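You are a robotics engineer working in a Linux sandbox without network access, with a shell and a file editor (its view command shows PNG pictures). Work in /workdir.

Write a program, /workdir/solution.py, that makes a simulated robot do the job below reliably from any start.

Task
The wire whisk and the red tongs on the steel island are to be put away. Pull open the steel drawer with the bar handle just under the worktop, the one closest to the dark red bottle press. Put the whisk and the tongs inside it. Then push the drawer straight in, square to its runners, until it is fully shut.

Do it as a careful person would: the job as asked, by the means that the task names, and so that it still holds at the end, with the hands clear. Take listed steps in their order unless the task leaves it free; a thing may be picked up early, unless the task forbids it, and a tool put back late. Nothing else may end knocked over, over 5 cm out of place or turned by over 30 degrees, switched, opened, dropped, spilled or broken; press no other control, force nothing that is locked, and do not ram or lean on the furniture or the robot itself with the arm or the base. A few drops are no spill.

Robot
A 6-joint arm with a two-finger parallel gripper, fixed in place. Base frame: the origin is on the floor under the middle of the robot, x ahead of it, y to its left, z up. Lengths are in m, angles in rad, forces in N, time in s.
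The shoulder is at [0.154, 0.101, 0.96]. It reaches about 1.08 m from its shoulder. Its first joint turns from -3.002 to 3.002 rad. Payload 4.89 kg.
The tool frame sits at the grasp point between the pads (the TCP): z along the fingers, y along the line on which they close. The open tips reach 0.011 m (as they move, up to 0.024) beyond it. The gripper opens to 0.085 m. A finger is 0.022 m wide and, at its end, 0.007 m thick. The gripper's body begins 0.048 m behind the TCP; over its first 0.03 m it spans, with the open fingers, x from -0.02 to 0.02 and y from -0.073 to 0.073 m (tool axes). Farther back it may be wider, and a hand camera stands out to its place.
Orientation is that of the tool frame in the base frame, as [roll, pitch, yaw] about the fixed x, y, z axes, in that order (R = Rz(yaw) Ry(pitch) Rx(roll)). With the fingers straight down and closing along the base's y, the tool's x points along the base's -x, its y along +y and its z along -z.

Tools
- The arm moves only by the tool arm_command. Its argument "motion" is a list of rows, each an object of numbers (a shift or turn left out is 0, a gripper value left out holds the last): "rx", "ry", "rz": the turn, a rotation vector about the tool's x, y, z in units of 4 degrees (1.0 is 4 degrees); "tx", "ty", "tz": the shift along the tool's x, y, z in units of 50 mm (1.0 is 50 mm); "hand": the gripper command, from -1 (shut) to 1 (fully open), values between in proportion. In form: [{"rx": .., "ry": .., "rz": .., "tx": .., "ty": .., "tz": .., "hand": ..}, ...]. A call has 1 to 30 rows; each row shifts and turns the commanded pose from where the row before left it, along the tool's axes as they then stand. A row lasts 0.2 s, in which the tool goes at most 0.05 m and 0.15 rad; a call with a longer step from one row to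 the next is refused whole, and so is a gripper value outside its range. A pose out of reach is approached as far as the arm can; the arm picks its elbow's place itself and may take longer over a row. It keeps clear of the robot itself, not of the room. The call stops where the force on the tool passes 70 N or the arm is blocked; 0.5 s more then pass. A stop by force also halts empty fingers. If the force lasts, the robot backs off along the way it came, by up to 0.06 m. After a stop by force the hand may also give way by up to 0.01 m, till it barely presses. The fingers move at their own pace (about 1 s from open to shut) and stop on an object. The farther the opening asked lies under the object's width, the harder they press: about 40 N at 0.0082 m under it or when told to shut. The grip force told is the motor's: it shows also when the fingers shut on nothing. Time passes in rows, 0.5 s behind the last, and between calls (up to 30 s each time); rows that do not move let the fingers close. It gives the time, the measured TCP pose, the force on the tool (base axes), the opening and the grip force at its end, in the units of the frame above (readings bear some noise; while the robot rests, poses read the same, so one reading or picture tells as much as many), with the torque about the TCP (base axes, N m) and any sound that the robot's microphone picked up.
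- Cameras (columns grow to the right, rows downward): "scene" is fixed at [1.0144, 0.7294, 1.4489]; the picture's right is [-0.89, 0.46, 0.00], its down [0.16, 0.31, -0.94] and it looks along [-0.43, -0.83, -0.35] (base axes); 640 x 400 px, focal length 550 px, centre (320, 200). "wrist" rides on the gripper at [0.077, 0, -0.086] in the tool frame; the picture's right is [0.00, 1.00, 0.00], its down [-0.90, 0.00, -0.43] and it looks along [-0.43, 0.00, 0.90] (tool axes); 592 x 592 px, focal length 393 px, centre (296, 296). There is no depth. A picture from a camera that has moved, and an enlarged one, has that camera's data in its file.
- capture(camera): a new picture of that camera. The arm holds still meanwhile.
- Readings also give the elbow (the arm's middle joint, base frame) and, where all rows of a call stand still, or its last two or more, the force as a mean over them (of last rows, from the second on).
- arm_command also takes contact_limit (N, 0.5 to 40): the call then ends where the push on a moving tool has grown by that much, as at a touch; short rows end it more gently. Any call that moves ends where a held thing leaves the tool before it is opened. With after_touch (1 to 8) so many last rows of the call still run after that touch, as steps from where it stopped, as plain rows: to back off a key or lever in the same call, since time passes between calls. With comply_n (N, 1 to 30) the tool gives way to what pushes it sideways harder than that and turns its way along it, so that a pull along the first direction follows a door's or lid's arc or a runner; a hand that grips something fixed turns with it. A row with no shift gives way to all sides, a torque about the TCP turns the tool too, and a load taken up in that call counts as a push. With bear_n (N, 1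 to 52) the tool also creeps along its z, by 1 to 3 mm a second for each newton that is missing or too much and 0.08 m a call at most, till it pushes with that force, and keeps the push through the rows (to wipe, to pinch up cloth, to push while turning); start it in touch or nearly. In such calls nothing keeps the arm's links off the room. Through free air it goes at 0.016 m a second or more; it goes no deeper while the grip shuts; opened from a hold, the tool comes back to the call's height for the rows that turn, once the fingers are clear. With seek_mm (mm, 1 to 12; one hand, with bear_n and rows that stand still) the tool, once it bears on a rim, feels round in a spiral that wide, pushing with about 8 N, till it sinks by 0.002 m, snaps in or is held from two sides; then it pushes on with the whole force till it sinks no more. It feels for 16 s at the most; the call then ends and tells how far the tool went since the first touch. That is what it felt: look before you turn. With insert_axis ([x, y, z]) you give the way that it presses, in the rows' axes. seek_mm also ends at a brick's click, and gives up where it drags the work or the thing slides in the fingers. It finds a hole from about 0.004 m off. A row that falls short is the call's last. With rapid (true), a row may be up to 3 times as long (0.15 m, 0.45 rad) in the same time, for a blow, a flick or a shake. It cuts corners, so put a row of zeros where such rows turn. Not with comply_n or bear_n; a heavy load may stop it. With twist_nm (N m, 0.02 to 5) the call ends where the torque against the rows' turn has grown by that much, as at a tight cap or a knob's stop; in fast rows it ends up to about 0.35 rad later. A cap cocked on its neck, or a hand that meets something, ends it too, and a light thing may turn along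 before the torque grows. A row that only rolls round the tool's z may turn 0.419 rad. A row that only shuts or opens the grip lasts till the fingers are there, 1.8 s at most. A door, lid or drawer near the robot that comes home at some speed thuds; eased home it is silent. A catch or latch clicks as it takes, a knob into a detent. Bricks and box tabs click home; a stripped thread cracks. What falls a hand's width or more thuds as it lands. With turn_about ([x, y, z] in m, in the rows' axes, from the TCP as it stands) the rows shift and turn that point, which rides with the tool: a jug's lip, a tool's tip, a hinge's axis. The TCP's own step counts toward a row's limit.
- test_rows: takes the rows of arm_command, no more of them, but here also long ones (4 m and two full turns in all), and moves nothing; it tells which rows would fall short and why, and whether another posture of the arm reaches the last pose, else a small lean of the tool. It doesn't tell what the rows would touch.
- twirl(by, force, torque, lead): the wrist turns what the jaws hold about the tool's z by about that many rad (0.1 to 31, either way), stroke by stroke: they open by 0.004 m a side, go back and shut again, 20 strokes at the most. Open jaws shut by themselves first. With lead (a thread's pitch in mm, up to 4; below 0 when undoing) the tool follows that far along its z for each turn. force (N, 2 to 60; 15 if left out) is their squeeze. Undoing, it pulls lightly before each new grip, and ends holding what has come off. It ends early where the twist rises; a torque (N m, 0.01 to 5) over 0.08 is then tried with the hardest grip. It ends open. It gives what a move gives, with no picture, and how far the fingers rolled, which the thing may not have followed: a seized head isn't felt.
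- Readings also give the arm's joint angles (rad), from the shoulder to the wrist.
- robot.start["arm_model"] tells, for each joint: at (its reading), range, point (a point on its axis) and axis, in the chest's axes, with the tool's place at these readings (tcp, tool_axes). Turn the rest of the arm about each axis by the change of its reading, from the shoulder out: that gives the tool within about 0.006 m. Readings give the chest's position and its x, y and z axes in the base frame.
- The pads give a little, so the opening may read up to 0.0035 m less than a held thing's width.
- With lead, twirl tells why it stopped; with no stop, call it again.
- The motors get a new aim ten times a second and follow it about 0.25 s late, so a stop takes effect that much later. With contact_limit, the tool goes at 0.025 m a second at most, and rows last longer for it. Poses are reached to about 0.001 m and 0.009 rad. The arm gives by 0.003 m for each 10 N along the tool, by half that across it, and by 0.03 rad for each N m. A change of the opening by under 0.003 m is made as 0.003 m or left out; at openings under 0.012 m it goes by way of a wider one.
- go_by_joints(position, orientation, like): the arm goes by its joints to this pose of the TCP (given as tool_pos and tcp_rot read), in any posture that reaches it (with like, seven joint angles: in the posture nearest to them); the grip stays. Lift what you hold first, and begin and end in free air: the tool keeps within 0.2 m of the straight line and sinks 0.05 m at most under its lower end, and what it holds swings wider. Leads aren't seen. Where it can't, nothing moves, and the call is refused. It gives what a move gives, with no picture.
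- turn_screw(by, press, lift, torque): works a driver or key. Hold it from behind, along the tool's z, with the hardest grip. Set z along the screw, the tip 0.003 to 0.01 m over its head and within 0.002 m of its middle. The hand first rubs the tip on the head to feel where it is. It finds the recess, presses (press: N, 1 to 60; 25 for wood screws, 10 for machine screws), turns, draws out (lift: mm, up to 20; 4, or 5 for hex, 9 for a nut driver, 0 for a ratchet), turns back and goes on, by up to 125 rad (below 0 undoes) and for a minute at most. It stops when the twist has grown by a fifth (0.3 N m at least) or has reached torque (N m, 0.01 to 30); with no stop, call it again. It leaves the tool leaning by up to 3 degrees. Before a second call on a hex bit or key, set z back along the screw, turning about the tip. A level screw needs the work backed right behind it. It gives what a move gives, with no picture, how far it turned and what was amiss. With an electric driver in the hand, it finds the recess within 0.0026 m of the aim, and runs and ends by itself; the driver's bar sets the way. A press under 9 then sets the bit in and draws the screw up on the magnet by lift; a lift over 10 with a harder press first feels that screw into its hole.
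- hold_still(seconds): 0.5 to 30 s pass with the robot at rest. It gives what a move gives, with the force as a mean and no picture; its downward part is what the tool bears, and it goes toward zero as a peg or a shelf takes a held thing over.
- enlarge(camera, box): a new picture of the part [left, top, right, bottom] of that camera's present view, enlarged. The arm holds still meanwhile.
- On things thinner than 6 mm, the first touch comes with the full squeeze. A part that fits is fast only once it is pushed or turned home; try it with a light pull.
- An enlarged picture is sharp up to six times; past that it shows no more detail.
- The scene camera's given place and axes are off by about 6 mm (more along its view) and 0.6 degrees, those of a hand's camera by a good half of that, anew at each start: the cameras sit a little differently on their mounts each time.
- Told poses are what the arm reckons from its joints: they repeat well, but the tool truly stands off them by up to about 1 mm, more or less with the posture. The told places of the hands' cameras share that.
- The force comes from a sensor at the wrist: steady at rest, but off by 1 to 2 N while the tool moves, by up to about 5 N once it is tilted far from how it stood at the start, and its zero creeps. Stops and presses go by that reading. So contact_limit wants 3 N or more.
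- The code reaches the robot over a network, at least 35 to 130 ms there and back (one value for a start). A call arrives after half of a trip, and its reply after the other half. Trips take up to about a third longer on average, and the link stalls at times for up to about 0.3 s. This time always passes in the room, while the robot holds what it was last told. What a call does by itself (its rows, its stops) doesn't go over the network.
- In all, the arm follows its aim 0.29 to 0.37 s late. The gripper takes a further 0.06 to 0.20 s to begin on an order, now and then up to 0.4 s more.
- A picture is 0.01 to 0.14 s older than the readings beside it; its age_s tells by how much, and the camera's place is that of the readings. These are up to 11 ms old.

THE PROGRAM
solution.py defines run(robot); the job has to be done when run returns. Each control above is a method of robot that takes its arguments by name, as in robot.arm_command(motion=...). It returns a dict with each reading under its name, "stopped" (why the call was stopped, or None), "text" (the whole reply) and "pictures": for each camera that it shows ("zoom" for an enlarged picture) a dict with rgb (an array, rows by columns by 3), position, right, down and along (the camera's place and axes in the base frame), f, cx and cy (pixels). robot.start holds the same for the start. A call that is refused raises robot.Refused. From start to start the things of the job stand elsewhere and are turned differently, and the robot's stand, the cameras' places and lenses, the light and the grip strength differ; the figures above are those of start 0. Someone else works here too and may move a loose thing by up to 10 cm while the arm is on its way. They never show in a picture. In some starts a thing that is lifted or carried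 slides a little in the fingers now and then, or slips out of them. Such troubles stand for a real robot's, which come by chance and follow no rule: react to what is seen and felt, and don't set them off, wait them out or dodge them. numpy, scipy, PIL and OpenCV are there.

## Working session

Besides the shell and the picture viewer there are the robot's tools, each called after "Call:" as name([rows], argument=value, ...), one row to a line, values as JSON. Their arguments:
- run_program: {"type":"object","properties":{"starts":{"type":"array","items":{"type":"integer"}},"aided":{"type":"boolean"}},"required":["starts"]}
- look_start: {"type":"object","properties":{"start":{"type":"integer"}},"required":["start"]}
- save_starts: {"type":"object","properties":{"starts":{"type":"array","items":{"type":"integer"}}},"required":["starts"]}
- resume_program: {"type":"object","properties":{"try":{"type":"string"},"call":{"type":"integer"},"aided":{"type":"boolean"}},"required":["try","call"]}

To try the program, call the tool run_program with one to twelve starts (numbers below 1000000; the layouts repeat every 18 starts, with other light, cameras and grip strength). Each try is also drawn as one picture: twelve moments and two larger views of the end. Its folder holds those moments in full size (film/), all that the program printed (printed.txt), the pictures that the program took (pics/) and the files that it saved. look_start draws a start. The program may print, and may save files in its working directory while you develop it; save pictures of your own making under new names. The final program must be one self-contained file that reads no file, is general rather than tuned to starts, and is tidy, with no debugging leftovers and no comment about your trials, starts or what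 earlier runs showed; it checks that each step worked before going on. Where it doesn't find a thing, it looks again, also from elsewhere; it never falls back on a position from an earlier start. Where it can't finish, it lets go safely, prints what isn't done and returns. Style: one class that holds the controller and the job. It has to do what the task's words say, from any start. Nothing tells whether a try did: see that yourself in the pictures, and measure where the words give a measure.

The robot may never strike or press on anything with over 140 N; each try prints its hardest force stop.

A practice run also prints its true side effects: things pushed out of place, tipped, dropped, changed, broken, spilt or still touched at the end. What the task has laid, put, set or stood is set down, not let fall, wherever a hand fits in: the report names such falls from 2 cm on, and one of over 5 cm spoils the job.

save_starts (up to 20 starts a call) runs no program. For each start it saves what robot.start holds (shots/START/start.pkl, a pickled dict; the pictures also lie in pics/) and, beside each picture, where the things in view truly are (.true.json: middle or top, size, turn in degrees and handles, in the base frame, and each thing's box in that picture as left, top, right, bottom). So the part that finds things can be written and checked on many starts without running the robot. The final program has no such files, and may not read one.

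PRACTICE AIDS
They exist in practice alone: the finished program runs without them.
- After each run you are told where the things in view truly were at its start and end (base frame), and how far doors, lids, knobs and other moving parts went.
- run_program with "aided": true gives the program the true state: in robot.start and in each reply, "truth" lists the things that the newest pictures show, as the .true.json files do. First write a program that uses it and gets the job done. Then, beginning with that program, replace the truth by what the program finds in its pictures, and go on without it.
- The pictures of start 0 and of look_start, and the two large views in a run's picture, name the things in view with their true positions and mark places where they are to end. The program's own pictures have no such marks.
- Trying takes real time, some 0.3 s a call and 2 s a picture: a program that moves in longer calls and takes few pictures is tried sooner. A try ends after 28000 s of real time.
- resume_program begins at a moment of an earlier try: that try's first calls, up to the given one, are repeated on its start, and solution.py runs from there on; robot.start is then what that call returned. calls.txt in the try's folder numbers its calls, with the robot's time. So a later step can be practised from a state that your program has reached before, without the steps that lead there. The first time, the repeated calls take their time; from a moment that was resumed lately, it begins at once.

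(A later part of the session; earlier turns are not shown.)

View /workdir/pics/s1.png

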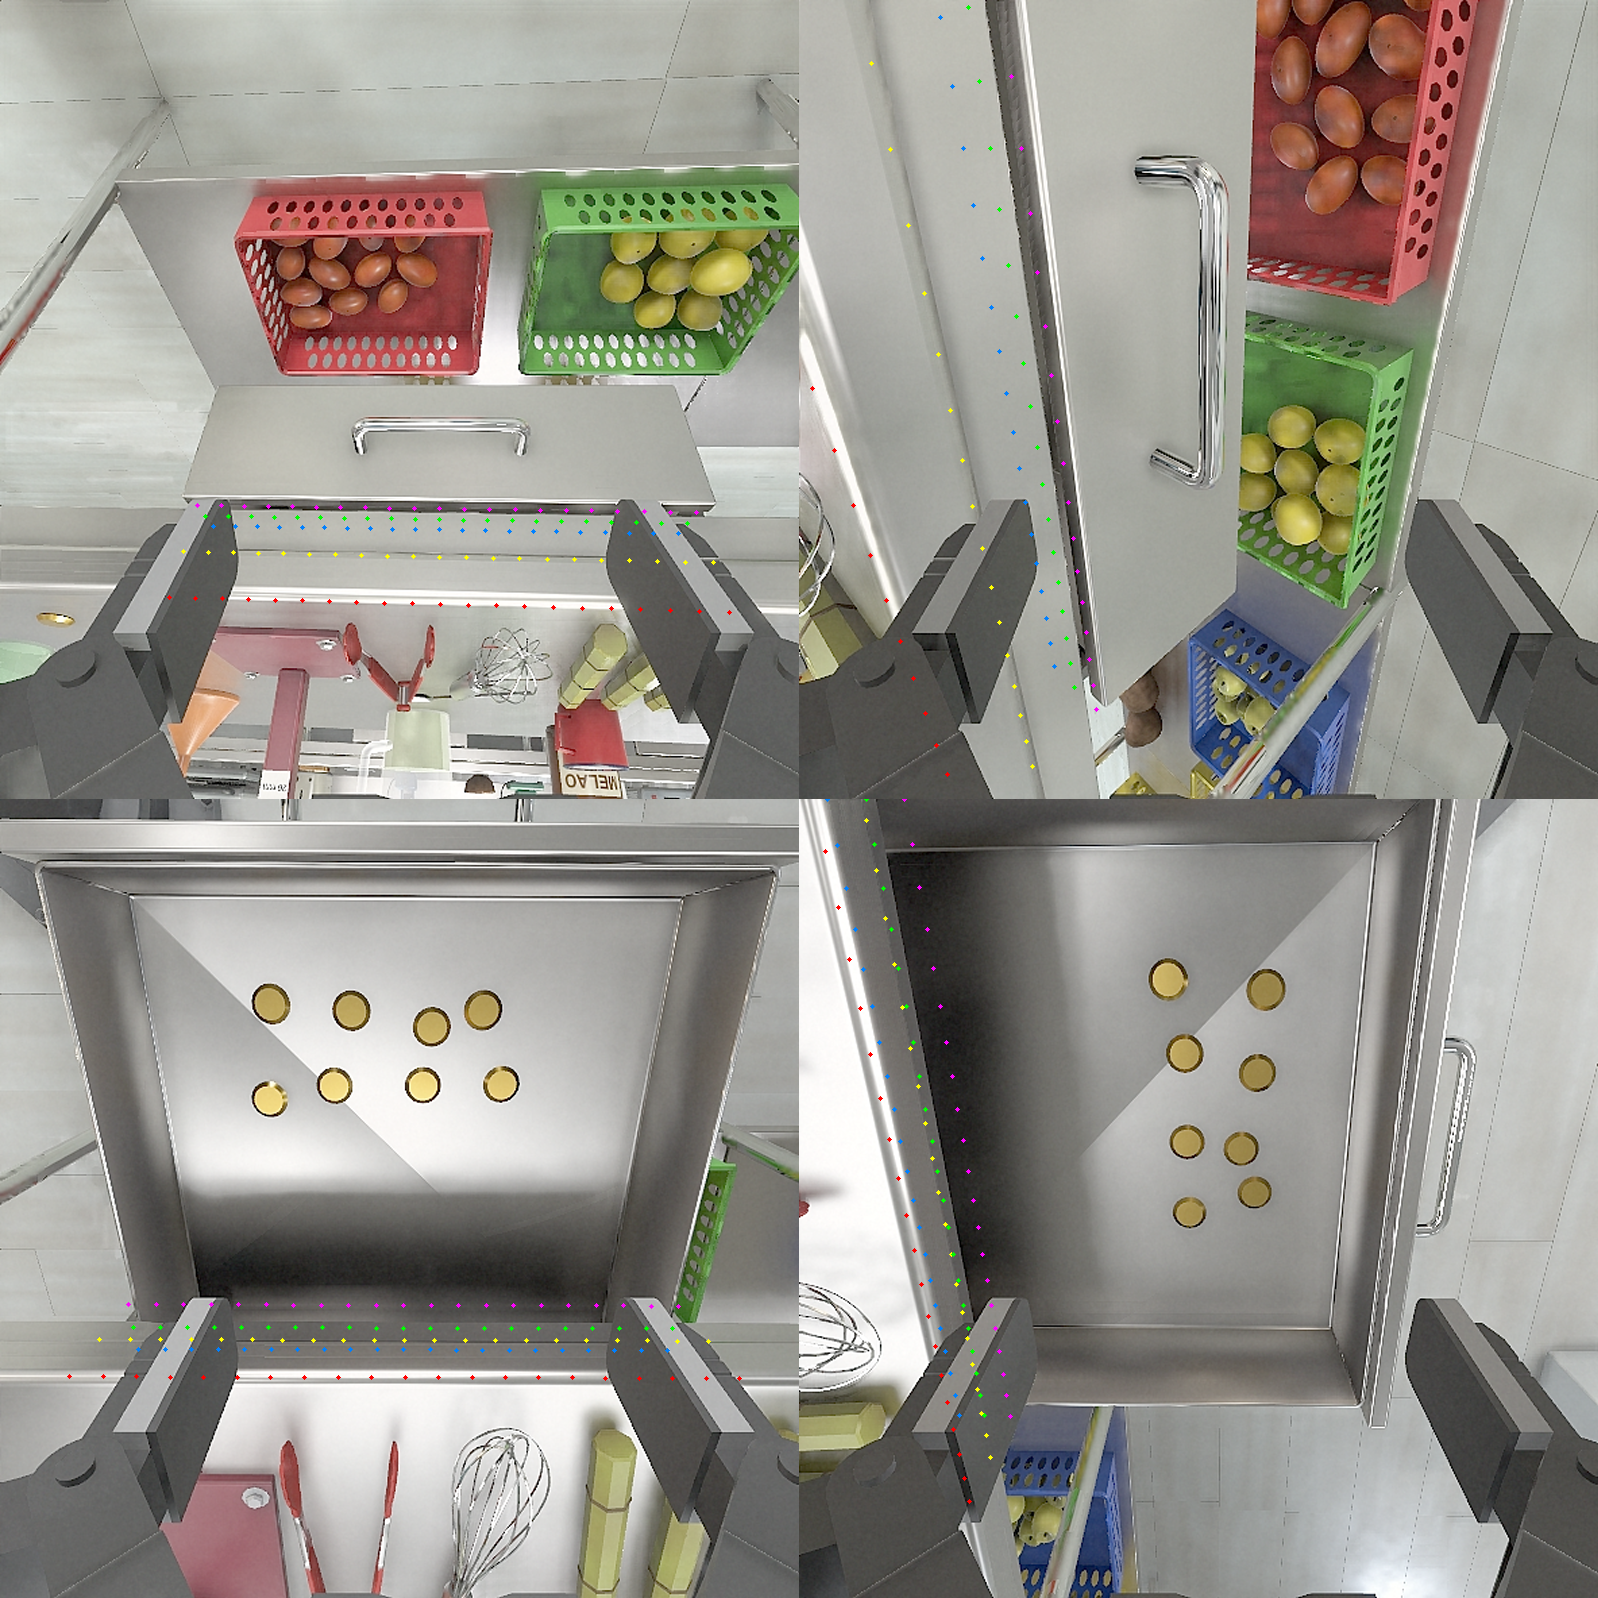

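```bash
cd /workdir; ls; ls dev; wc -l dev/main.py; sed -n 1,330p dev/main.py
```

```text
dev
pics
runs
shots
solution.py
start0
base.py
caps.py
data.py
debug.py
e1.py
e2.py
e3.py
e4.py
e5.py
e6.py
e7.py
kin.py
main.py
plan0.py
sheet.py
sim.py
t1.py
t10.py
t11.py
t2.py
t3.py
t4.py
t5.py
t6.py
t7.py
t8.py
t9.py
tri.py
vis.py
1025 dev/main.py
"""Put the whisk and the tongs away in the drawer next to the bottle press.

Things are found by fitting their shapes to camera pictures. Once the press is found, all
work is done in the island's frame: its origin is on the worktop under the press's base
plate, x runs along the front edge, y points out of the front and z up.

A thing's pose is (x, y, z, yaw). A tool pose is (x, y, z, yaw, roll, pitch): with no turn
the fingers point down and close along y; roll leans the hand toward one finger and pitch
leans it about the line on which the fingers close.
"""
from types import SimpleNamespace

import cv2
import numpy as np
from scipy import ndimage
from scipy.spatial import cKDTree
from scipy.spatial.transform import Rotation

ALONG, OUT, UP = np.eye(3)
FINGERS_DOWN = np.diag([1.0, -1.0, -1.0])
FULL_OPENING = 0.085
ARM_RADIUS = 0.05
WORKTOP_HEIGHT = 0.9
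WORKTOP_THICKNESS = 0.075

# The drawer, measured from the middle of its bar.
BAR_THICKNESS = 0.012
BAR_TO_EDGE = 0.03
DRAWER_HALF_WIDTH = 0.205
DRAWER_FRONT, DRAWER_BACK = -0.06, -0.47
DRAWER_FLOOR, DRAWER_RIM = -0.066, 0.04

# Clearances that count as ample. Room is measured in shares of these.
ARM_GAP, HAND_GAP, FINGER_GAP, LOAD_GAP, JOINT_GAP = 0.03, 0.02, 0.008, 0.018, 0.2
LEAST_ROOM = 0.3
JOINT_RANGES = np.array([[-0.3, 1.9], [0.15, 2.7], [0.3, 2.8], [-3.05, 3.05]])
HOLD_HEIGHT, LIFT, HOVER = 0.013, 0.05, 0.11

# Makes turns and shifts of the tool comparable.
POSE_SCALE = np.array([1, 1, 1, 0.15, 0.15, 0.15])


# ---------------------------------------------------------------- geometry

def unit(vectors):
    return vectors / np.linalg.norm(vectors, axis=-1, keepdims=True)


def dot(a, b):
    return (a * b).sum(-1)


def ramp(values, low, high):
    return np.clip((values - low) / (high - low), 0.0, 1.0)


def grid(*axes):
    return np.stack(np.meshgrid(*axes, indexing="ij"), -1).reshape(-1, len(axes))


def line(a, b, count):
    return np.linspace(np.array(a, float), np.array(b, float), count)


def mirrored(points):
    """The points and their mirror images across the x-z plane."""
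    images = np.array(points, float)
    images[:, 1] *= -1
    return np.vstack([points, images])


def yawed(yaw):
    return Rotation.from_rotvec(np.multiply.outer(yaw, UP)).as_matrix()


def placed(points, poses):
    """A thing's own points, with the thing at each of these poses."""
    return points @ np.swapaxes(yawed(poses[..., 3]), -1, -2) + poses[..., None, :3]


def attitude(poses):
    """The tool's axes, as columns, at each of these tool poses."""
    turns = Rotation.from_euler("ZXY", poses[..., 3:].reshape(-1, 3)).as_matrix()
    return (turns @ FINGERS_DOWN).reshape(*poses.shape[:-1], 3, 3)


def tool_pose(position, axes):
    return np.r_[position, Rotation.from_matrix(axes @ FINGERS_DOWN).as_euler("ZXY")]


def shifted(poses, shifts):
    return poses + np.concatenate([shifts, np.zeros_like(shifts)], -1)


def sweep(corners, step, turn):
    """Tool poses along a path through the corners, at most a step and a turn apart."""
    poses = [corners[0]]
    for a, b in zip(corners, corners[1:]):
        size = max(np.linalg.norm((b - a)[:3]) / step, np.linalg.norm((b - a)[3:]) / turn)
        poses.extend(line(a, b, int(size) + 2)[1:])
    return np.array(poses)


def block(low, high):
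    """Points that fill a box."""
    return grid(*[np.linspace(a, b, int(np.ceil((b - a) / 0.008)) + 1) for a, b in zip(low, high)])


def skin(*chains):
    """Points on the surface of balls, given as rows of (x, y, z, radius)."""
    balls = np.vstack(chains)
    ways = grid(*[[-2.0, -1.0, 0.0, 1.0, 2.0]] * 3)
    ways = unit(ways[np.abs(ways).max(1) == 2])
    return (balls[:, None, :3] + balls[:, None, 3:] * ways).reshape(-1, 3)


# ---------------------------------------------------------------- path search

def span(moves):
    return np.linalg.norm(moves * POSE_SCALE, axis=-1)


def connect(ends, is_free, random):
    """A chain of free poses between the ends, from two random trees that grow till they meet."""
    low = ends.min(0) - [0.2, 0.1, 0.0, 1.8, 0.4, 0.15]
    high = ends.max(0) + [0.15, 0.1, 0.22, 1.8, 0.4, 0.15]
    nodes, parents = [ends[:1], ends[1:]], [[0], [0]]

    def chain(tree, node):
        return [nodes[tree][node]] + (chain(tree, parents[tree][node]) if node else [])

    for own, other in [(0, 1), (1, 0)] * 120:
        tree = cKDTree(nodes[own] * POSE_SCALE)
        closest = np.argsort(tree.query(nodes[other] * POSE_SCALE)[0])[:100]
        partners = random.choice(closest, 15)
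        targets = np.vstack([nodes[other][partners], random.uniform(low, high, (60, 6))])
        distance, near = tree.query(targets * POSE_SCALE)
        starts = nodes[own][near]
        steps = (targets - starts) * np.minimum(1, 0.05 / (distance + 1e-9))[:, None]
        steps[15:] *= random.random((60, 6)) < 0.7
        free = is_free(line(starts, starts + steps, 5)[1:]).all(0)
        for met in np.flatnonzero(free[:15] & (distance[:15] < 0.05))[:1]:
            path = np.array(chain(own, near[met])[::-1] + chain(other, partners[met]))
            return path[::-1] if own else path
        nodes[own] = np.vstack([nodes[own], (starts + steps)[free]])
        parents[own].extend(near[free])
    return None


def prune(path, is_free):
    """Leaves out the corners that a straight move can skip."""
    kept = [0]
    while kept[-1] < len(path) - 1:
        reachable = (i for i in range(len(path) - 1, kept[-1] + 1, -1)
                     if is_free(sweep(path[[kept[-1], i]], 0.012, 0.06)).all())
        kept.append(next(reachable, kept[-1] + 1))
    return path[kept]


def polish(path, penalty, spread, random):
    """Moves a path's corners, by the cross-entropy method, to make it short and its penalty low."""
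    best = mean = path
    spread = np.outer(np.r_[0, np.full(len(path) - 2, spread), 0], [1, 1, 0.6, 6, 2, 1])
    for _ in range(12):
        paths = np.concatenate([[best], random.normal(mean, spread, (100, *path.shape))])
        counts = (span(np.diff(mean, axis=0)) / 0.025).astype(int) + 3
        poses = np.concatenate([line(paths[:, i], paths[:, i + 1], n)[1:] for i, n in enumerate(counts)])
        legs, penalties = span(np.diff(paths, axis=1)), penalty(poses)
        elite = paths[np.argsort((legs + legs**2).sum(1) + penalties.max(0) + 2 * penalties.mean(0))[:12]]
        best, mean, spread = elite[0], elite.mean(0), 0.4 * spread + 0.6 * elite.std(0)
    return best


# ---------------------------------------------------------------- the robot's body

# Balls round the hand: x, y when shut, y per unit of opening, z, radius, ample gap.
HAND = np.vstack([
    [[0.083, 0, 0, -0.095, 0.022, HAND_GAP], [0.05, 0, 0, -0.11, 0.015, HAND_GAP],
     [-0.045, 0, 0, -0.11, 0.02, HAND_GAP], [0, 0, 0, -0.07, 0.025, HAND_GAP]],
    *[[[0, side * 0.045, side * 0.1, -0.07, 0.021, HAND_GAP],
       [0, side * 0.018, side * 0.5, -0.03, 0.016, HAND_GAP]]
      + [[x, side * 0.004, side * 0.5, z, 0.004, FINGER_GAP]
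         for x in (-0.008, 0.008) for z in (0.02, 0.008, -0.006)]
      for side in (-1, 1)]])


def arm_posture(position, axes, shoulder):
    """Joint angles (all but the first wrist joint) and points along the links, elbow up."""
    x, z = axes[..., 0], axes[..., 2]
    wrist = position - 0.242 * z
    dx, dy, _ = (wrist - shoulder).T
    swing = np.arctan2(dy, dx) - np.arcsin(0.134 / np.maximum(np.hypot(dx, dy), 0.134))
    ahead = np.stack([np.cos(swing), np.sin(swing), np.zeros_like(swing)], -1)
    left = np.cross(UP, ahead)
    link = unit(np.cross(z, left))
    knee = wrist - 0.1 * link
    far, high = dot(knee - shoulder, ahead), knee[:, 2] - shoulder[2]
    upper, fore = 0.425, 0.392
    bend = np.arccos(np.clip((far**2 + high**2 - upper**2 - fore**2) / (2 * upper * fore), -1, 1))
    lean = np.arctan2(far, high) - np.arctan2(fore * np.sin(bend), upper + fore * np.cos(bend))
    twist = np.arctan2(dot(np.cross(x, link), z), -dot(x, link))
    joints = np.stack([swing, lean, bend, np.arccos(dot(z, left)), twist], -1)
    elbow = shoulder + upper * (ahead * np.sin(lean)[:, None] + UP * np.cos(lean)[:, None])
    forearm_end = knee - 0.127 * left
    links = np.vstack([line(elbow + 0.007 * left, forearm_end, 10),
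                       line(forearm_end - 0.02 * left, knee, 4),
                       line(knee + 0.03 * link, wrist + 0.01 * link, 3),
                       line(wrist - 0.02 * z, position - 0.105 * z, 5)])
    return joints, np.swapaxes(links, 0, 1)


def finger_drop(poses, opening):
    """How far the lowest corner of a fingertip lies under the tool point."""
    reach = 0.024 - 0.057 * (1 - np.sqrt(1 - (opening / 0.114 - 0.087) ** 2))
    x, y, z = np.moveaxis(np.abs(attitude(poses)[..., 2, :]), -1, 0)
    return 0.011 * x + (opening / 2 + 0.005) * y + reach * z


# ---------------------------------------------------------------- shapes of things

def pattern(*parts):
    """Points with weights: where a feature should show (plus) and should not (minus)."""
    return (np.vstack([points for points, _ in parts]),
            np.concatenate([np.full(len(points), weight / len(points)) for points, weight in parts]))


def press_shape():
    def border(margin):
        x, y = 0.065 + margin, 0.085 + margin
        return np.vstack([mirrored(line((-x, y, 0.006), (x, y, 0.006), 14)),
                          grid([-x, x], np.linspace(-y, y, 14), [0.006])])

    bolts = grid([-0.057, -0.049, 0.049, 0.057], [-0.077, -0.069, 0.069, 0.077], [0.011])
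    middle = grid(np.linspace(-0.04, 0.04, 5), np.linspace(-0.06, 0.06, 7), [0.008])
    frame = skin(line((0, -0.05, 0.02, 0.02), (0, -0.05, 0.23, 0.02), 22),
                 line((0, -0.05, 0.235, 0.03), (0, -0.05, 0.26, 0.03), 3),
                 line((0, -0.05, 0.25, 0.014), (0, -0.115, 0.56, 0.016), 30),
                 line((0, -0.045, 0.33, 0.02), (0, -0.065, 0.33, 0.02), 3))
    return SimpleNamespace(
        feature="maroon",
        pattern=pattern((middle, 0.4), (border(-0.0035), 0.6), (border(0.0035), -0.4),
                        (border(0.015), -0.3), (bolts, -0.3)),
        solid=np.vstack([frame, bolts, block((-0.065, -0.085, 0.007), (0.065, 0.085, 0.007))]))


def bottle_shape():
    around = np.linspace(0, 2 * np.pi, 12, endpoint=False)

    def ring(radius, z):
        return np.c_[radius * np.cos(around), radius * np.sin(around), np.full(12, z)]

    return SimpleNamespace(
        feature="green",
        pattern=pattern((line((0, 0, 0), (0, 0, 0.21), 15), 0.5),
                        (np.vstack([ring(0.024, 0.002), ring(0.024, 0.1)]), 0.5),
                        (ring(0.04, 0.0), -0.3)),
        solid=skin(line((0, 0, 0.02, 0.03), (0, 0, 0.12, 0.03), 8),
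                   line((0, 0, 0.12, 0.03), (0, 0, 0.208, 0.014), 8)))


def bar_shape():
    def bow(half, out, z):
        return np.vstack([line((-half, out, z), (half, out, z), 30),
                          grid([-half, half], np.linspace(out, -0.036, 8), [z])])

    metal = [bow(0.072, 0, z) for z in (-0.004, 0, 0.004)] + [bow(0.068, -0.004, 0), bow(0.076, 0.004, 0)]
    beside = [bow(0.088, 0.012, -0.012), bow(0.056, -0.018, 0.012)]
    beyond = grid([-0.11, -0.095, 0.095, 0.11], [-0.04, -0.02, 0], [0])
    x = DRAWER_HALF_WIDTH
    walls = [block((-x - 0.02, DRAWER_FRONT, DRAWER_FLOOR), (x + 0.02, -0.04, DRAWER_RIM + 0.015)),
             block((-0.078, -0.04, 0), (0.078, 0.006, 0.006))]
    walls += [block((side, DRAWER_BACK, DRAWER_FLOOR), (side, DRAWER_FRONT, DRAWER_RIM)) for side in (-x, x)]
    walls += [block((-x, DRAWER_BACK, DRAWER_FLOOR), (x, DRAWER_BACK, DRAWER_RIM))]
    return SimpleNamespace(
        feature="steel", solid=np.vstack(walls),
        pattern=pattern((np.vstack(metal), 1.0), (np.vstack(beside), -0.6), (beyond, -0.4)))


def whisk_shape():
    """The origin is where the handle meets the wires, and x points to the balloon."""
    stations = [0.0, 0.03, 0.06, 0.09, 0.115, 0.135, 0.15, 0.16, 0.165]
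    radii = [0.005, 0.009, 0.016, 0.024, 0.027, 0.025, 0.019, 0.01, 0.0]
    x = np.linspace(0.0, 0.163, 40)

    def wires(share, margin=0.0):
        return mirrored(np.c_[x, share * np.interp(x, stations, radii) + margin, 0.016 + 0.1 * x])

    def handle(y):
        return mirrored(line((-0.11, y, 0.011), (-0.008, y, 0.015), 26))

    def balls(count):
        at = np.linspace(-0.11, 0.14, count)
        return np.c_[at, np.zeros(count), np.interp(at, [-0.11, 0, 0.115], [0.01, 0.016, 0.027]),
                     np.maximum(np.interp(at, stations, radii), 0.01)]

    halo = np.vstack([wires(1, 0.006), wires(1, 0.012), line((0.173, -0.015, 0.03), (0.173, 0.015, 0.03), 8)])
    return SimpleNamespace(
        name="whisk", feature="steel", least_match=0.38,
        pattern=pattern((wires(1), 0.25), (np.vstack([wires(0.7), wires(0.35), wires(0)[:40]]), 0.25),
                        (halo, -0.5), (handle(0.0095), 0.3), (handle(0.005), 0.1),
                        (handle(0.017), -0.3), (handle(0.023), -0.1),
                        (line((-0.116, -0.008, 0.011), (-0.116, 0.008, 0.011), 5), 0.04),
                        (line((-0.135, -0.012, 0.011), (-0.135, 0.012, 0.011), 7), -0.04)),
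        solid=skin(balls(40)), carried=balls(12),
        holds=np.arange(-0.09, -0.015, 0.01), balance=-0.03,
        width=lambda at: np.full(np.shape(at), 0.02), squeezed=(0.015, 0.024), roll_cost=0.3)


def tongs_shape():
    """The origin is at the hinge, and x points to the tips. A grip presses the arms together."""
    def half_width(x):
        return 0.005 + 0.115 * x

    def arms(x, margin=0.0, z=0.015):
        return mirrored(np.c_[x, half_width(x) + margin, np.full(len(x), z)])

    red = np.r_[np.linspace(0.02, 0.163, 30), np.linspace(0.212, 0.26, 10)]
    hinge = grid([-0.016, -0.006, 0.006], [-0.005, 0.005], [0.02])
    metal = np.vstack([arms(np.linspace(-0.02, 0.265, 45), z=z) for z in (0.008, 0.022)])
    return SimpleNamespace(
        name="tongs", feature="scarlet", least_match=0.42,
        pattern=pattern((arms(red), 0.9), (hinge, 0.1), (arms(red, 0.014), -0.4),
                        (arms(red[12:], -0.014), -0.3), (arms(np.linspace(0.175, 0.2, 6)), -0.1),
                        (arms(np.linspace(0.28, 0.3, 6)), -0.1)),
        solid=skin(np.c_[metal, np.full(len(metal), 0.004)]),
        carried=line((-0.01, 0, 0.015, 0.014), (0.255, 0, 0.015, 0.018), 12),
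        holds=np.arange(0.035, 0.2, 0.01), balance=0.115,
        width=lambda at: 2 * half_width(at + 0.01) + 0.008, squeezed=(0.009, 0.018), roll_cost=1.0)
```

```bash
cd /workdir; sed -n 330,680p dev/main.py
```

```text
PRESS, BOTTLE, BAR = press_shape(), bottle_shape(), bar_shape()
WHISK, TONGS = whisk_shape(), tongs_shape()


# ---------------------------------------------------------------- vision

def feature_maps(picture):
    """Per pixel, how strongly each feature shows, with the camera's colour cast taken out."""
    rgb = cv2.GaussianBlur(picture.astype(np.float32), (0, 0), 0.7)
    top, low = rgb.max(2), rgb.min(2)
    grey = rgb[(top < 235) & (low > 40) & (top - low < 0.25 * top)]
    cast = np.median(grey / grey.mean(1, keepdims=True), 0) if len(grey) else 1.0
    light = np.log(rgb.mean(2) + 25)
    edge = np.hypot(cv2.Sobel(light, -1, 1, 0), cv2.Sobel(light, -1, 0, 1)) / 8
    unburnt = 1 - ramp(top, 225, 250) * ramp(low, 150, 200)
    r, g, b = np.moveaxis(rgb / cast, 2, 0)
    red = (r - g) / (r + g + 20) * unburnt
    warm = (g - b) / (g + b + 20) * unburnt
    green = (2 * g - r - b) / (2 * g + r + b + 40)
    not_orange = 1 - ramp(warm, 0.07, 0.14)
    thin_red = cv2.morphologyEx(red, cv2.MORPH_TOPHAT, np.ones((21, 21), np.uint8))
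    coloured = np.maximum(ramp(np.abs(red), 0.1, 0.2), ramp(warm, 0.12, 0.22))
    return dict(edge=edge,
                maroon=ramp(red, 0.05, 0.16) * not_orange,
                scarlet=ramp(thin_red, 0.04, 0.25) * ramp(red, 0.2, 0.4) * not_orange,
                steel=ramp(edge, 0.015, 0.07) * (1 - cv2.dilate(coloured, np.ones((7, 7), np.uint8))),
                green=ramp(green, 0.025, 0.07) * (1 - ramp(warm, 0.2, 0.3)),
                yellow=ramp(warm, 0.15, 0.3))


def project(view, points):
    local = (points - view.eye) @ view.axes.T
    return view.centre + view.f * local[..., :2] / np.maximum(local[..., 2:], 1e-3)


def lookup(image, pixels):
    return ndimage.map_coordinates(image, [pixels[..., 1], pixels[..., 0]], order=1)


def read(views, feature, points):
    """The feature's mean strength at these points over the views that show them."""
    total, seen = 0.0, 0.0
    for view in views:
        pixels = project(view, points)
        total = total + lookup(view.maps[feature] * view.seen, pixels)
        seen = seen + lookup(view.seen, pixels)
    return total / np.maximum(seen, 1.0)


def match(views, shape, poses):
    points, weights = shape.pattern
    return read(views, shape.feature, placed(points, poses)) @ weights


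def climb(score, start, steps):
    """Hill climbing with shrinking steps; gives the best place and its score."""
    best, steps = np.array(start, float), np.array(steps, float)
    moves = grid(*[[0.0, -1.0, 1.0] if step else [0.0] for step in steps])
    for _ in range(6):
        for _ in range(6):
            scores = score(best + moves * steps)
            best = best + moves[scores.argmax()] * steps
            if scores.argmax() == 0:
                break
        steps /= 1.7
    return best, scores.max()


def refine(views, shape, pose, steps=(0.003, 0.003, 0, 0.02)):
    return climb(lambda poses: match(views, shape, poses), pose, steps)


def search(views, shape, low, high, cell=0.0025):
    """The best pose and match of a shape that lies on the level rectangle from low to high."""
    points, weights = shape.pattern
    xs, ys = np.arange(low[0], high[0], cell), np.arange(low[1], high[1], cell)
    plane = grid(xs, ys, [low[2]]).reshape(len(xs), len(ys), 3)
    height = np.average(points[:, 2], weights=np.abs(weights))
    image = cv2.GaussianBlur(read(views, shape.feature, plane + height * UP).astype(np.float32), (0, 0), 0.8)
    half = int(np.linalg.norm(points[:, :2], axis=1).max() / cell) + 2
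    found = []
    for yaw in np.radians(np.arange(0, 360, 3)):
        kernel = np.zeros((2 * half + 1, 2 * half + 1), np.float32)
        cells = np.rint(points @ yawed(yaw).T / cell).astype(int) + half
        np.add.at(kernel, (cells[:, 0], cells[:, 1]), weights)
        scores = cv2.filter2D(image, -1, kernel, borderType=cv2.BORDER_CONSTANT)
        at = np.unravel_index(scores.argmax(), scores.shape)
        found.append((scores[at], np.r_[plane[at], yaw]))
    found.sort(key=lambda entry: -entry[0])
    return max((refine(views, shape, pose) for _, pose in found[:3]), key=lambda fit: fit[1])


def find_column(view):
    """Roughly where a dark red column stands on the worktop."""
    feet = grid(np.arange(-0.3, 1.3, 0.008), np.arange(-1.2, 1.2, 0.008), [0.0])
    feet = feet[np.hypot(feet[:, 0], feet[:, 1]) < 1.3]
    post = np.outer([0.02, 0.04, 0.06, 0.08, 0.15, 0.17, 0.19, 0.21, 0.23], UP)
    side = 0.04 * view.axes[0]
    points, weights = pattern((post, 1.0), (np.vstack([post + side, post - side]), -1.0),
                              (np.array([side, -side]) + 0.008 * UP, 0.3),
                              (np.outer([-0.06, -0.08], UP), -0.3))
    return feet[(read([view], "maroon", feet[:, None] + points) @ weights).argmax()]


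def find_bottles(views, low, high):
    """The poses of the green bottles that stand on the rectangle from low to high."""
    poses = grid(np.arange(low[0], high[0], 0.008), np.arange(low[1], high[1], 0.008), [0.0], [0.0])
    scores = match(views, BOTTLE, poses)
    bottles = []
    while scores.max() > 0.55:
        pose = poses[scores.argmax()]
        scores[np.linalg.norm(poses - pose, axis=1) < 0.06] = 0
        pose, _ = refine(views, BOTTLE, pose, (0.003, 0.003, 0, 0))
        if all(np.linalg.norm(pose - other) > 0.055 for other in bottles):
            bottles.append(pose)
    return bottles


def find_clutter(views, low, high):
    """Points on top of the low yellow things in the box from low to high."""
    points = grid(np.arange(low[0], high[0], 0.004), np.arange(low[1], high[1], 0.004), [(low[2] + high[2]) / 2])
    points = points[read(views, "yellow", points) > 0.7]
    return np.vstack([points, points + (high[2] - low[2]) / 2 * UP])


def camera_offset(views):
    """How far the hand camera sits from its told place, from the open fingers' edges."""
    edges = ramp(np.min([view.maps["edge"] for view in views], 0), 0.0, 0.05)
    edges = cv2.GaussianBlur(edges, (0, 0), 1.0)
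    y = FULL_OPENING / 2
    outline = mirrored(np.vstack([line((0.011, y + 0.0013, -0.0265), (0.011, y + 0.0013, 0.008), 16),
                                  line((0.011, y + 0.007, -0.0265), (0.011, y + 0.007, -0.004), 10),
                                  line((-0.011, y, -0.0265), (-0.011, y, 0.006), 20),
                                  line((0.011, y + 0.0013, -0.0265), (0.011, y + 0.007, -0.0265), 6)]))
    view = views[-1]

    def score(offsets):
        points = (outline - offsets[:, None]) @ attitude(view.tool).T + view.tool[:3]
        return lookup(edges, project(view, points)).mean(1)

    span = np.arange(-0.012, 0.0121, 0.0008)
    offsets = grid(span, span, 1.3 * span)
    offset, quality = climb(score, offsets[score(offsets).argmax()], [0.0005] * 3)
    return offset if quality > 0.6 else np.zeros(3)


# ---------------------------------------------------------------- the controller and the job

class PutAway:
    """Opens the drawer, lays the whisk and the tongs in it and shuts it."""

    def __init__(self, robot):
        self.robot = robot
        self.state = robot.start
        self.random = np.random.default_rng(0)
        self.frame = np.array([0.0, 0.0, WORKTOP_HEIGHT, 0.0])
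        self.camera_offset = np.zeros(3)
        self.edge = np.inf
        self.bar = None
        self.shut_grip = self.open_grip = None
        self.obstacles = {"loose": np.empty((0, 3))}
        self.lies_at = {}
        self.load = None
        self.way_out = None
        self.to_do = ["open the drawer", "put the whisk in the drawer",
                      "put the tongs in the drawer", "shut the drawer"]

    # ------------------------------------------------------------ readings

    def local(self, point):
        return (np.array(point) - self.frame[:3]) @ yawed(self.frame[3])

    @property
    def shoulder(self):
        first_joint = self.robot.start["arm_model"]["point"][0]
        return self.local(np.add(self.robot.start["chest position"], first_joint))

    def pose_in(self, reply):
        axes = yawed(-self.frame[3]) @ Rotation.from_euler("xyz", reply["tcp_rot"]).as_matrix()
        return self.unwound(tool_pose(self.local(reply["tool_pos"]), axes))

    @property
    def pose(self):
        return self.pose_in(self.state)

    @property
    def opening(self):
        return self.state["gripper_width"]

    def unwound(self, poses):
        """The same tool poses with yaws that change evenly with the last joint."""
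        flat = poses.reshape(-1, 6).copy()
        joints, _ = arm_posture(flat[:, :3], attitude(flat), self.shoulder)
        flat[:, 3] += 2 * np.pi * np.round((np.pi + joints[:, 0] - joints[:, 4] - flat[:, 3]) / (2 * np.pi))
        return flat.reshape(poses.shape)

    def snap(self):
        """The latest readings with a new picture of the hand camera."""
        return {**self.state, "pictures": self.robot.capture(camera="wrist")["pictures"]}

    def view(self, reply, camera="wrist"):
        """A reply's picture with its camera's place, and a mask of what the fingers leave free."""
        picture = reply["pictures"][camera]
        view = SimpleNamespace(
            maps=feature_maps(picture["rgb"]), seen=np.ones(picture["rgb"].shape[:2], np.float32),
            eye=self.local(picture["position"]), f=picture["f"], tool=self.pose_in(reply),
            axes=np.array([picture["right"], picture["down"], picture["along"]]) @ yawed(self.frame[3]),
            centre=np.array([picture["cx"], picture["cy"]]) - 0.5)
        if camera == "wrist":
            view.eye += attitude(view.tool) @ self.camera_offset
            middle, gap = int(view.centre[0]), max(int(4 * view.f * reply["gripper_width"]) - 8, 0)
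            view.seen[335:] = 0
            view.seen[335:530, middle - gap:middle + gap] = 1
        return view

    # ------------------------------------------------------------ planning

    def scene(self, without=None):
        """Search trees of the obstacles, and of the plan view of the worktop's loose things."""
        def tree(points):
            return cKDTree(points, balanced_tree=False, compact_nodes=False)

        clouds = [cloud for name, cloud in self.obstacles.items() if name != without]
        return SimpleNamespace(solid=tree(np.vstack(clouds)), loose=tree(self.obstacles["loose"][:, :2]))

    def ground(self, points):
        """The height of what lies under these points: the worktop, else the drawer's floor."""
        low = -0.3 if self.bar is None else self.bar[2] + DRAWER_FLOOR
        return np.where((points[..., 1] < self.edge) & (points[..., 2] > -WORKTOP_THICKNESS / 2), 0.0, low)

    def room(self, poses, scene, opening, load=None, landing=False):
        """At each tool pose, the tightest clearance as a share of an ample one.

        When landing, the fingertips and the load may touch what lies under them. Otherwise the
        load has to be where it could slip: over the worktop or the drawer, and over nothing loose.
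        """
        flat = poses.reshape(-1, 6)
        axes = attitude(flat)
        joints, links = arm_posture(flat[:, :3], axes, self.shoulder)
        body = HAND if load is None else np.vstack([HAND, load.balls])
        opening = np.broadcast_to(opening, poses.shape[:-1]).reshape(-1, 1, 1)
        offsets = body[:, [0, 1, 3]] + opening * np.outer(body[:, 2], OUT)
        centres = np.concatenate([links, flat[:, None, :3] + offsets @ np.swapaxes(axes, 1, 2)], 1)
        radii, gaps = np.vstack([np.tile([ARM_RADIUS, ARM_GAP], (links.shape[1], 1)), body[:, 4:]]).T
        heights = centres[..., 2] - self.ground(centres)
        if landing:
            heights[:, gaps < HAND_GAP] = np.inf
        distances = np.minimum(heights, scene.solid.query(centres, eps=0.05, distance_upper_bound=0.1)[0])
        shares = [(distances - radii) / gaps, (joints[:, 1:] - JOINT_RANGES[:, 0]) / JOINT_GAP,
                  (JOINT_RANGES[:, 1] - joints[:, 1:]) / JOINT_GAP,
                  (3.4 - np.abs(np.pi + joints[:, :1] - flat[:, 3:4])) / JOINT_GAP]
        if load is not None and not landing:
            carried = centres[:, -len(load.balls):]
            beside = scene.loose.query(carried[..., :2], distance_upper_bound=0.06)[0]
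            x, y, _ = carried.mean(1).T
            in_drawer = np.minimum(DRAWER_HALF_WIDTH - np.abs(x - self.bar[0]), self.bar[1] + DRAWER_FRONT - y)
            shares += [(beside - load.balls[:, 4]) / LOAD_GAP, np.maximum(in_drawer, self.edge - y)[:, None] / 0.08]
        return np.minimum(np.hstack(shares).min(1), 1.5).reshape(poses.shape[:-1])

    def route(self, start, goal, opening, load=None):
        """The corners of a clear path, or None. A load is kept low."""
        scene, ends = self.scene(load and load.thing.name), np.array([start, goal])
        room_at_ends = self.room(ends, scene, opening, load)

        def lack(poses, wanted):
            """How much room is missing. Near a tight end of the path less is asked for."""
            near_ends = (room_at_ends - 0.15 + 4 * span(poses[..., None, :] - ends)).min(-1)
            return np.maximum(np.minimum(wanted, near_ends) - self.room(poses, scene, opening, load), 0)

        def penalty(poses):
            return 2 * lack(poses, 1.2) + (load is not None) * np.maximum(poses[..., 2] - 0.08, 0)

        def is_clear(path, wanted):
            return not lack(sweep(path, 0.012, 0.06), wanted).any()

        if is_clear(ends, 0.8):
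            return ends
        path = line(start, goal, 4)
        path[1:-1, 2] = ends[:, 2].max()
        path = polish(path, penalty, 0.06, self.random)
        if is_clear(path, 0.8):
            return path
        for wanted in (0.8, 0.55, LEAST_ROOM):
            def is_free(poses):
                return lack(poses, wanted) == 0

            path = connect(ends, is_free, self.random)
            if path is not None:
                path = prune(path, is_free)
                smooth = polish(path, penalty, 0.012, self.random)
                return smooth if is_clear(smooth, wanted - 0.05) else path
        return None

    def grasps(self, thing):
        """The best way to grasp the thing with the hand either way round, the better one first."""
        pose = self.lies_at[thing.name]
        at, flip, roll, pitch, gap = grid(thing.holds, [0, np.pi], np.radians(np.arange(-20, 21, 5)),
                                          np.radians(np.arange(-35, 36, 7)), [0.005, 0.008, 0.012]).T
        opening = np.minimum(thing.width(at) + 2 * gap, FULL_OPENING)
        poses = np.c_[placed(np.outer(at, ALONG) + HOLD_HEIGHT * UP, pose), pose[3] + flip, roll, pitch]
        height = 0.002 + np.maximum(finger_drop(poses, opening), finger_drop(poses, 0.02))
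        fingers = attitude(poses)[..., 2]
        depth = (HOLD_HEIGHT - height) / fingers[:, 2]
        poses = self.unwound(shifted(poses, -depth[:, None] * fingers))
        scene, room = self.scene(), np.full(len(poses), np.inf)
        for rise in (0.0, HOVER, 0.02, LIFT):
            live = room > LEAST_ROOM
            room[live] = np.minimum(room[live], self.room(
                shifted(poses[live], rise * UP), scene,
                FULL_OPENING if rise == HOVER else opening[live], landing=True))
        cost = (25 * np.abs(at - thing.balance) + 1.5 * np.abs(roll) + 0.5 * np.abs(pitch) - 30 * gap
                + 0.05 * np.abs(poses[:, 3] - self.pose[3]) - 2 * np.minimum(room, 1.2))
        ranked = [i for i in np.argsort(cost) if room[i] > LEAST_ROOM]
        for i in ranked[:1] + [i for i in ranked if flip[i] != flip[ranked[0]]][:1]:
            to_hand = attitude(np.r_[0, 0, 0, flip[i], 0, pitch[i]])
            x, y, z = ((thing.carried[:, :3] - [at[i], 0, HOLD_HEIGHT]) @ to_hand + depth[i] * UP).T
            yield SimpleNamespace(
                thing=thing, grasp=poses[i], opening=opening[i], width=sum(thing.squeezed) / 2, at=at[i],
                balls=np.c_[x, y, np.zeros_like(x), z, thing.carried[:, 3], np.full_like(x, LOAD_GAP)],
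                middle=np.array([x.mean(), y.mean(), z.mean()]))

    def free_place(self, load, deep):
        """Tool poses above and on a free place where the load lies across the drawer, or None."""
        side, y, yaw, roll = grid([-0.02, 0, 0.02], np.arange(self.edge - 0.04, self.bar[1] - 0.08, 0.006),
                                  np.radians([-8, 0, 8, 172, 180, 188]), np.radians(np.arange(-35, 36, 7))).T
        poses = np.c_[self.bar[0] + side, y, np.zeros_like(y), yaw, roll, np.full_like(y, load.grasp[5])]
        poses[:, :2] -= (attitude(poses) @ load.middle)[:, :2]
        poses[:, 2] = self.bar[2] + DRAWER_FLOOR + 0.002 + finger_drop(poses, load.width)
        poses = self.unwound(poses)
        back = -attitude(poses * [1, 1, 1, 1, 1, 0])[..., 2]
        back *= ((LIFT + 0.03 - poses[:, 2]) / back[:, 2])[:, None]
        scene, room = self.scene(load.thing.name), np.full(len(poses), np.inf)
        for share in (0.0, 0.5, 1.0, 0.1, 0.2, 0.3, 0.4, 0.6, 0.7, 0.85):
            live = room > LEAST_ROOM
            room[live] = np.minimum(room[live], self.room(
                shifted(poses[live], share * back[live]), scene, load.opening, load, landing=True))
        cost = (load.thing.roll_cost * np.abs(roll) + 3 * np.abs(side) + 0.5 * np.abs(np.sin(yaw))
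                + (12 if deep else 1) * y + 0.08 * np.abs(poses[:, 3] - load.grasp[3]) - 2 * np.minimum(room, 1))
        best = np.argmin(np.where(room > LEAST_ROOM, cost, np.inf))
        return (shifted(poses[best], back[best]), poses[best]) if room[best] > LEAST_ROOM else None

    def plan(self, thing, deep):
        """How to grasp the thing, where to lay it and the path between."""
        for load in self.grasps(thing):
            place = self.free_place(load, deep)
            if place is not None:
                above, load.place = place
                load.path = self.route(shifted(load.grasp, LIFT * UP), above, load.width, load)
                if load.path is not None:
                    return load
```

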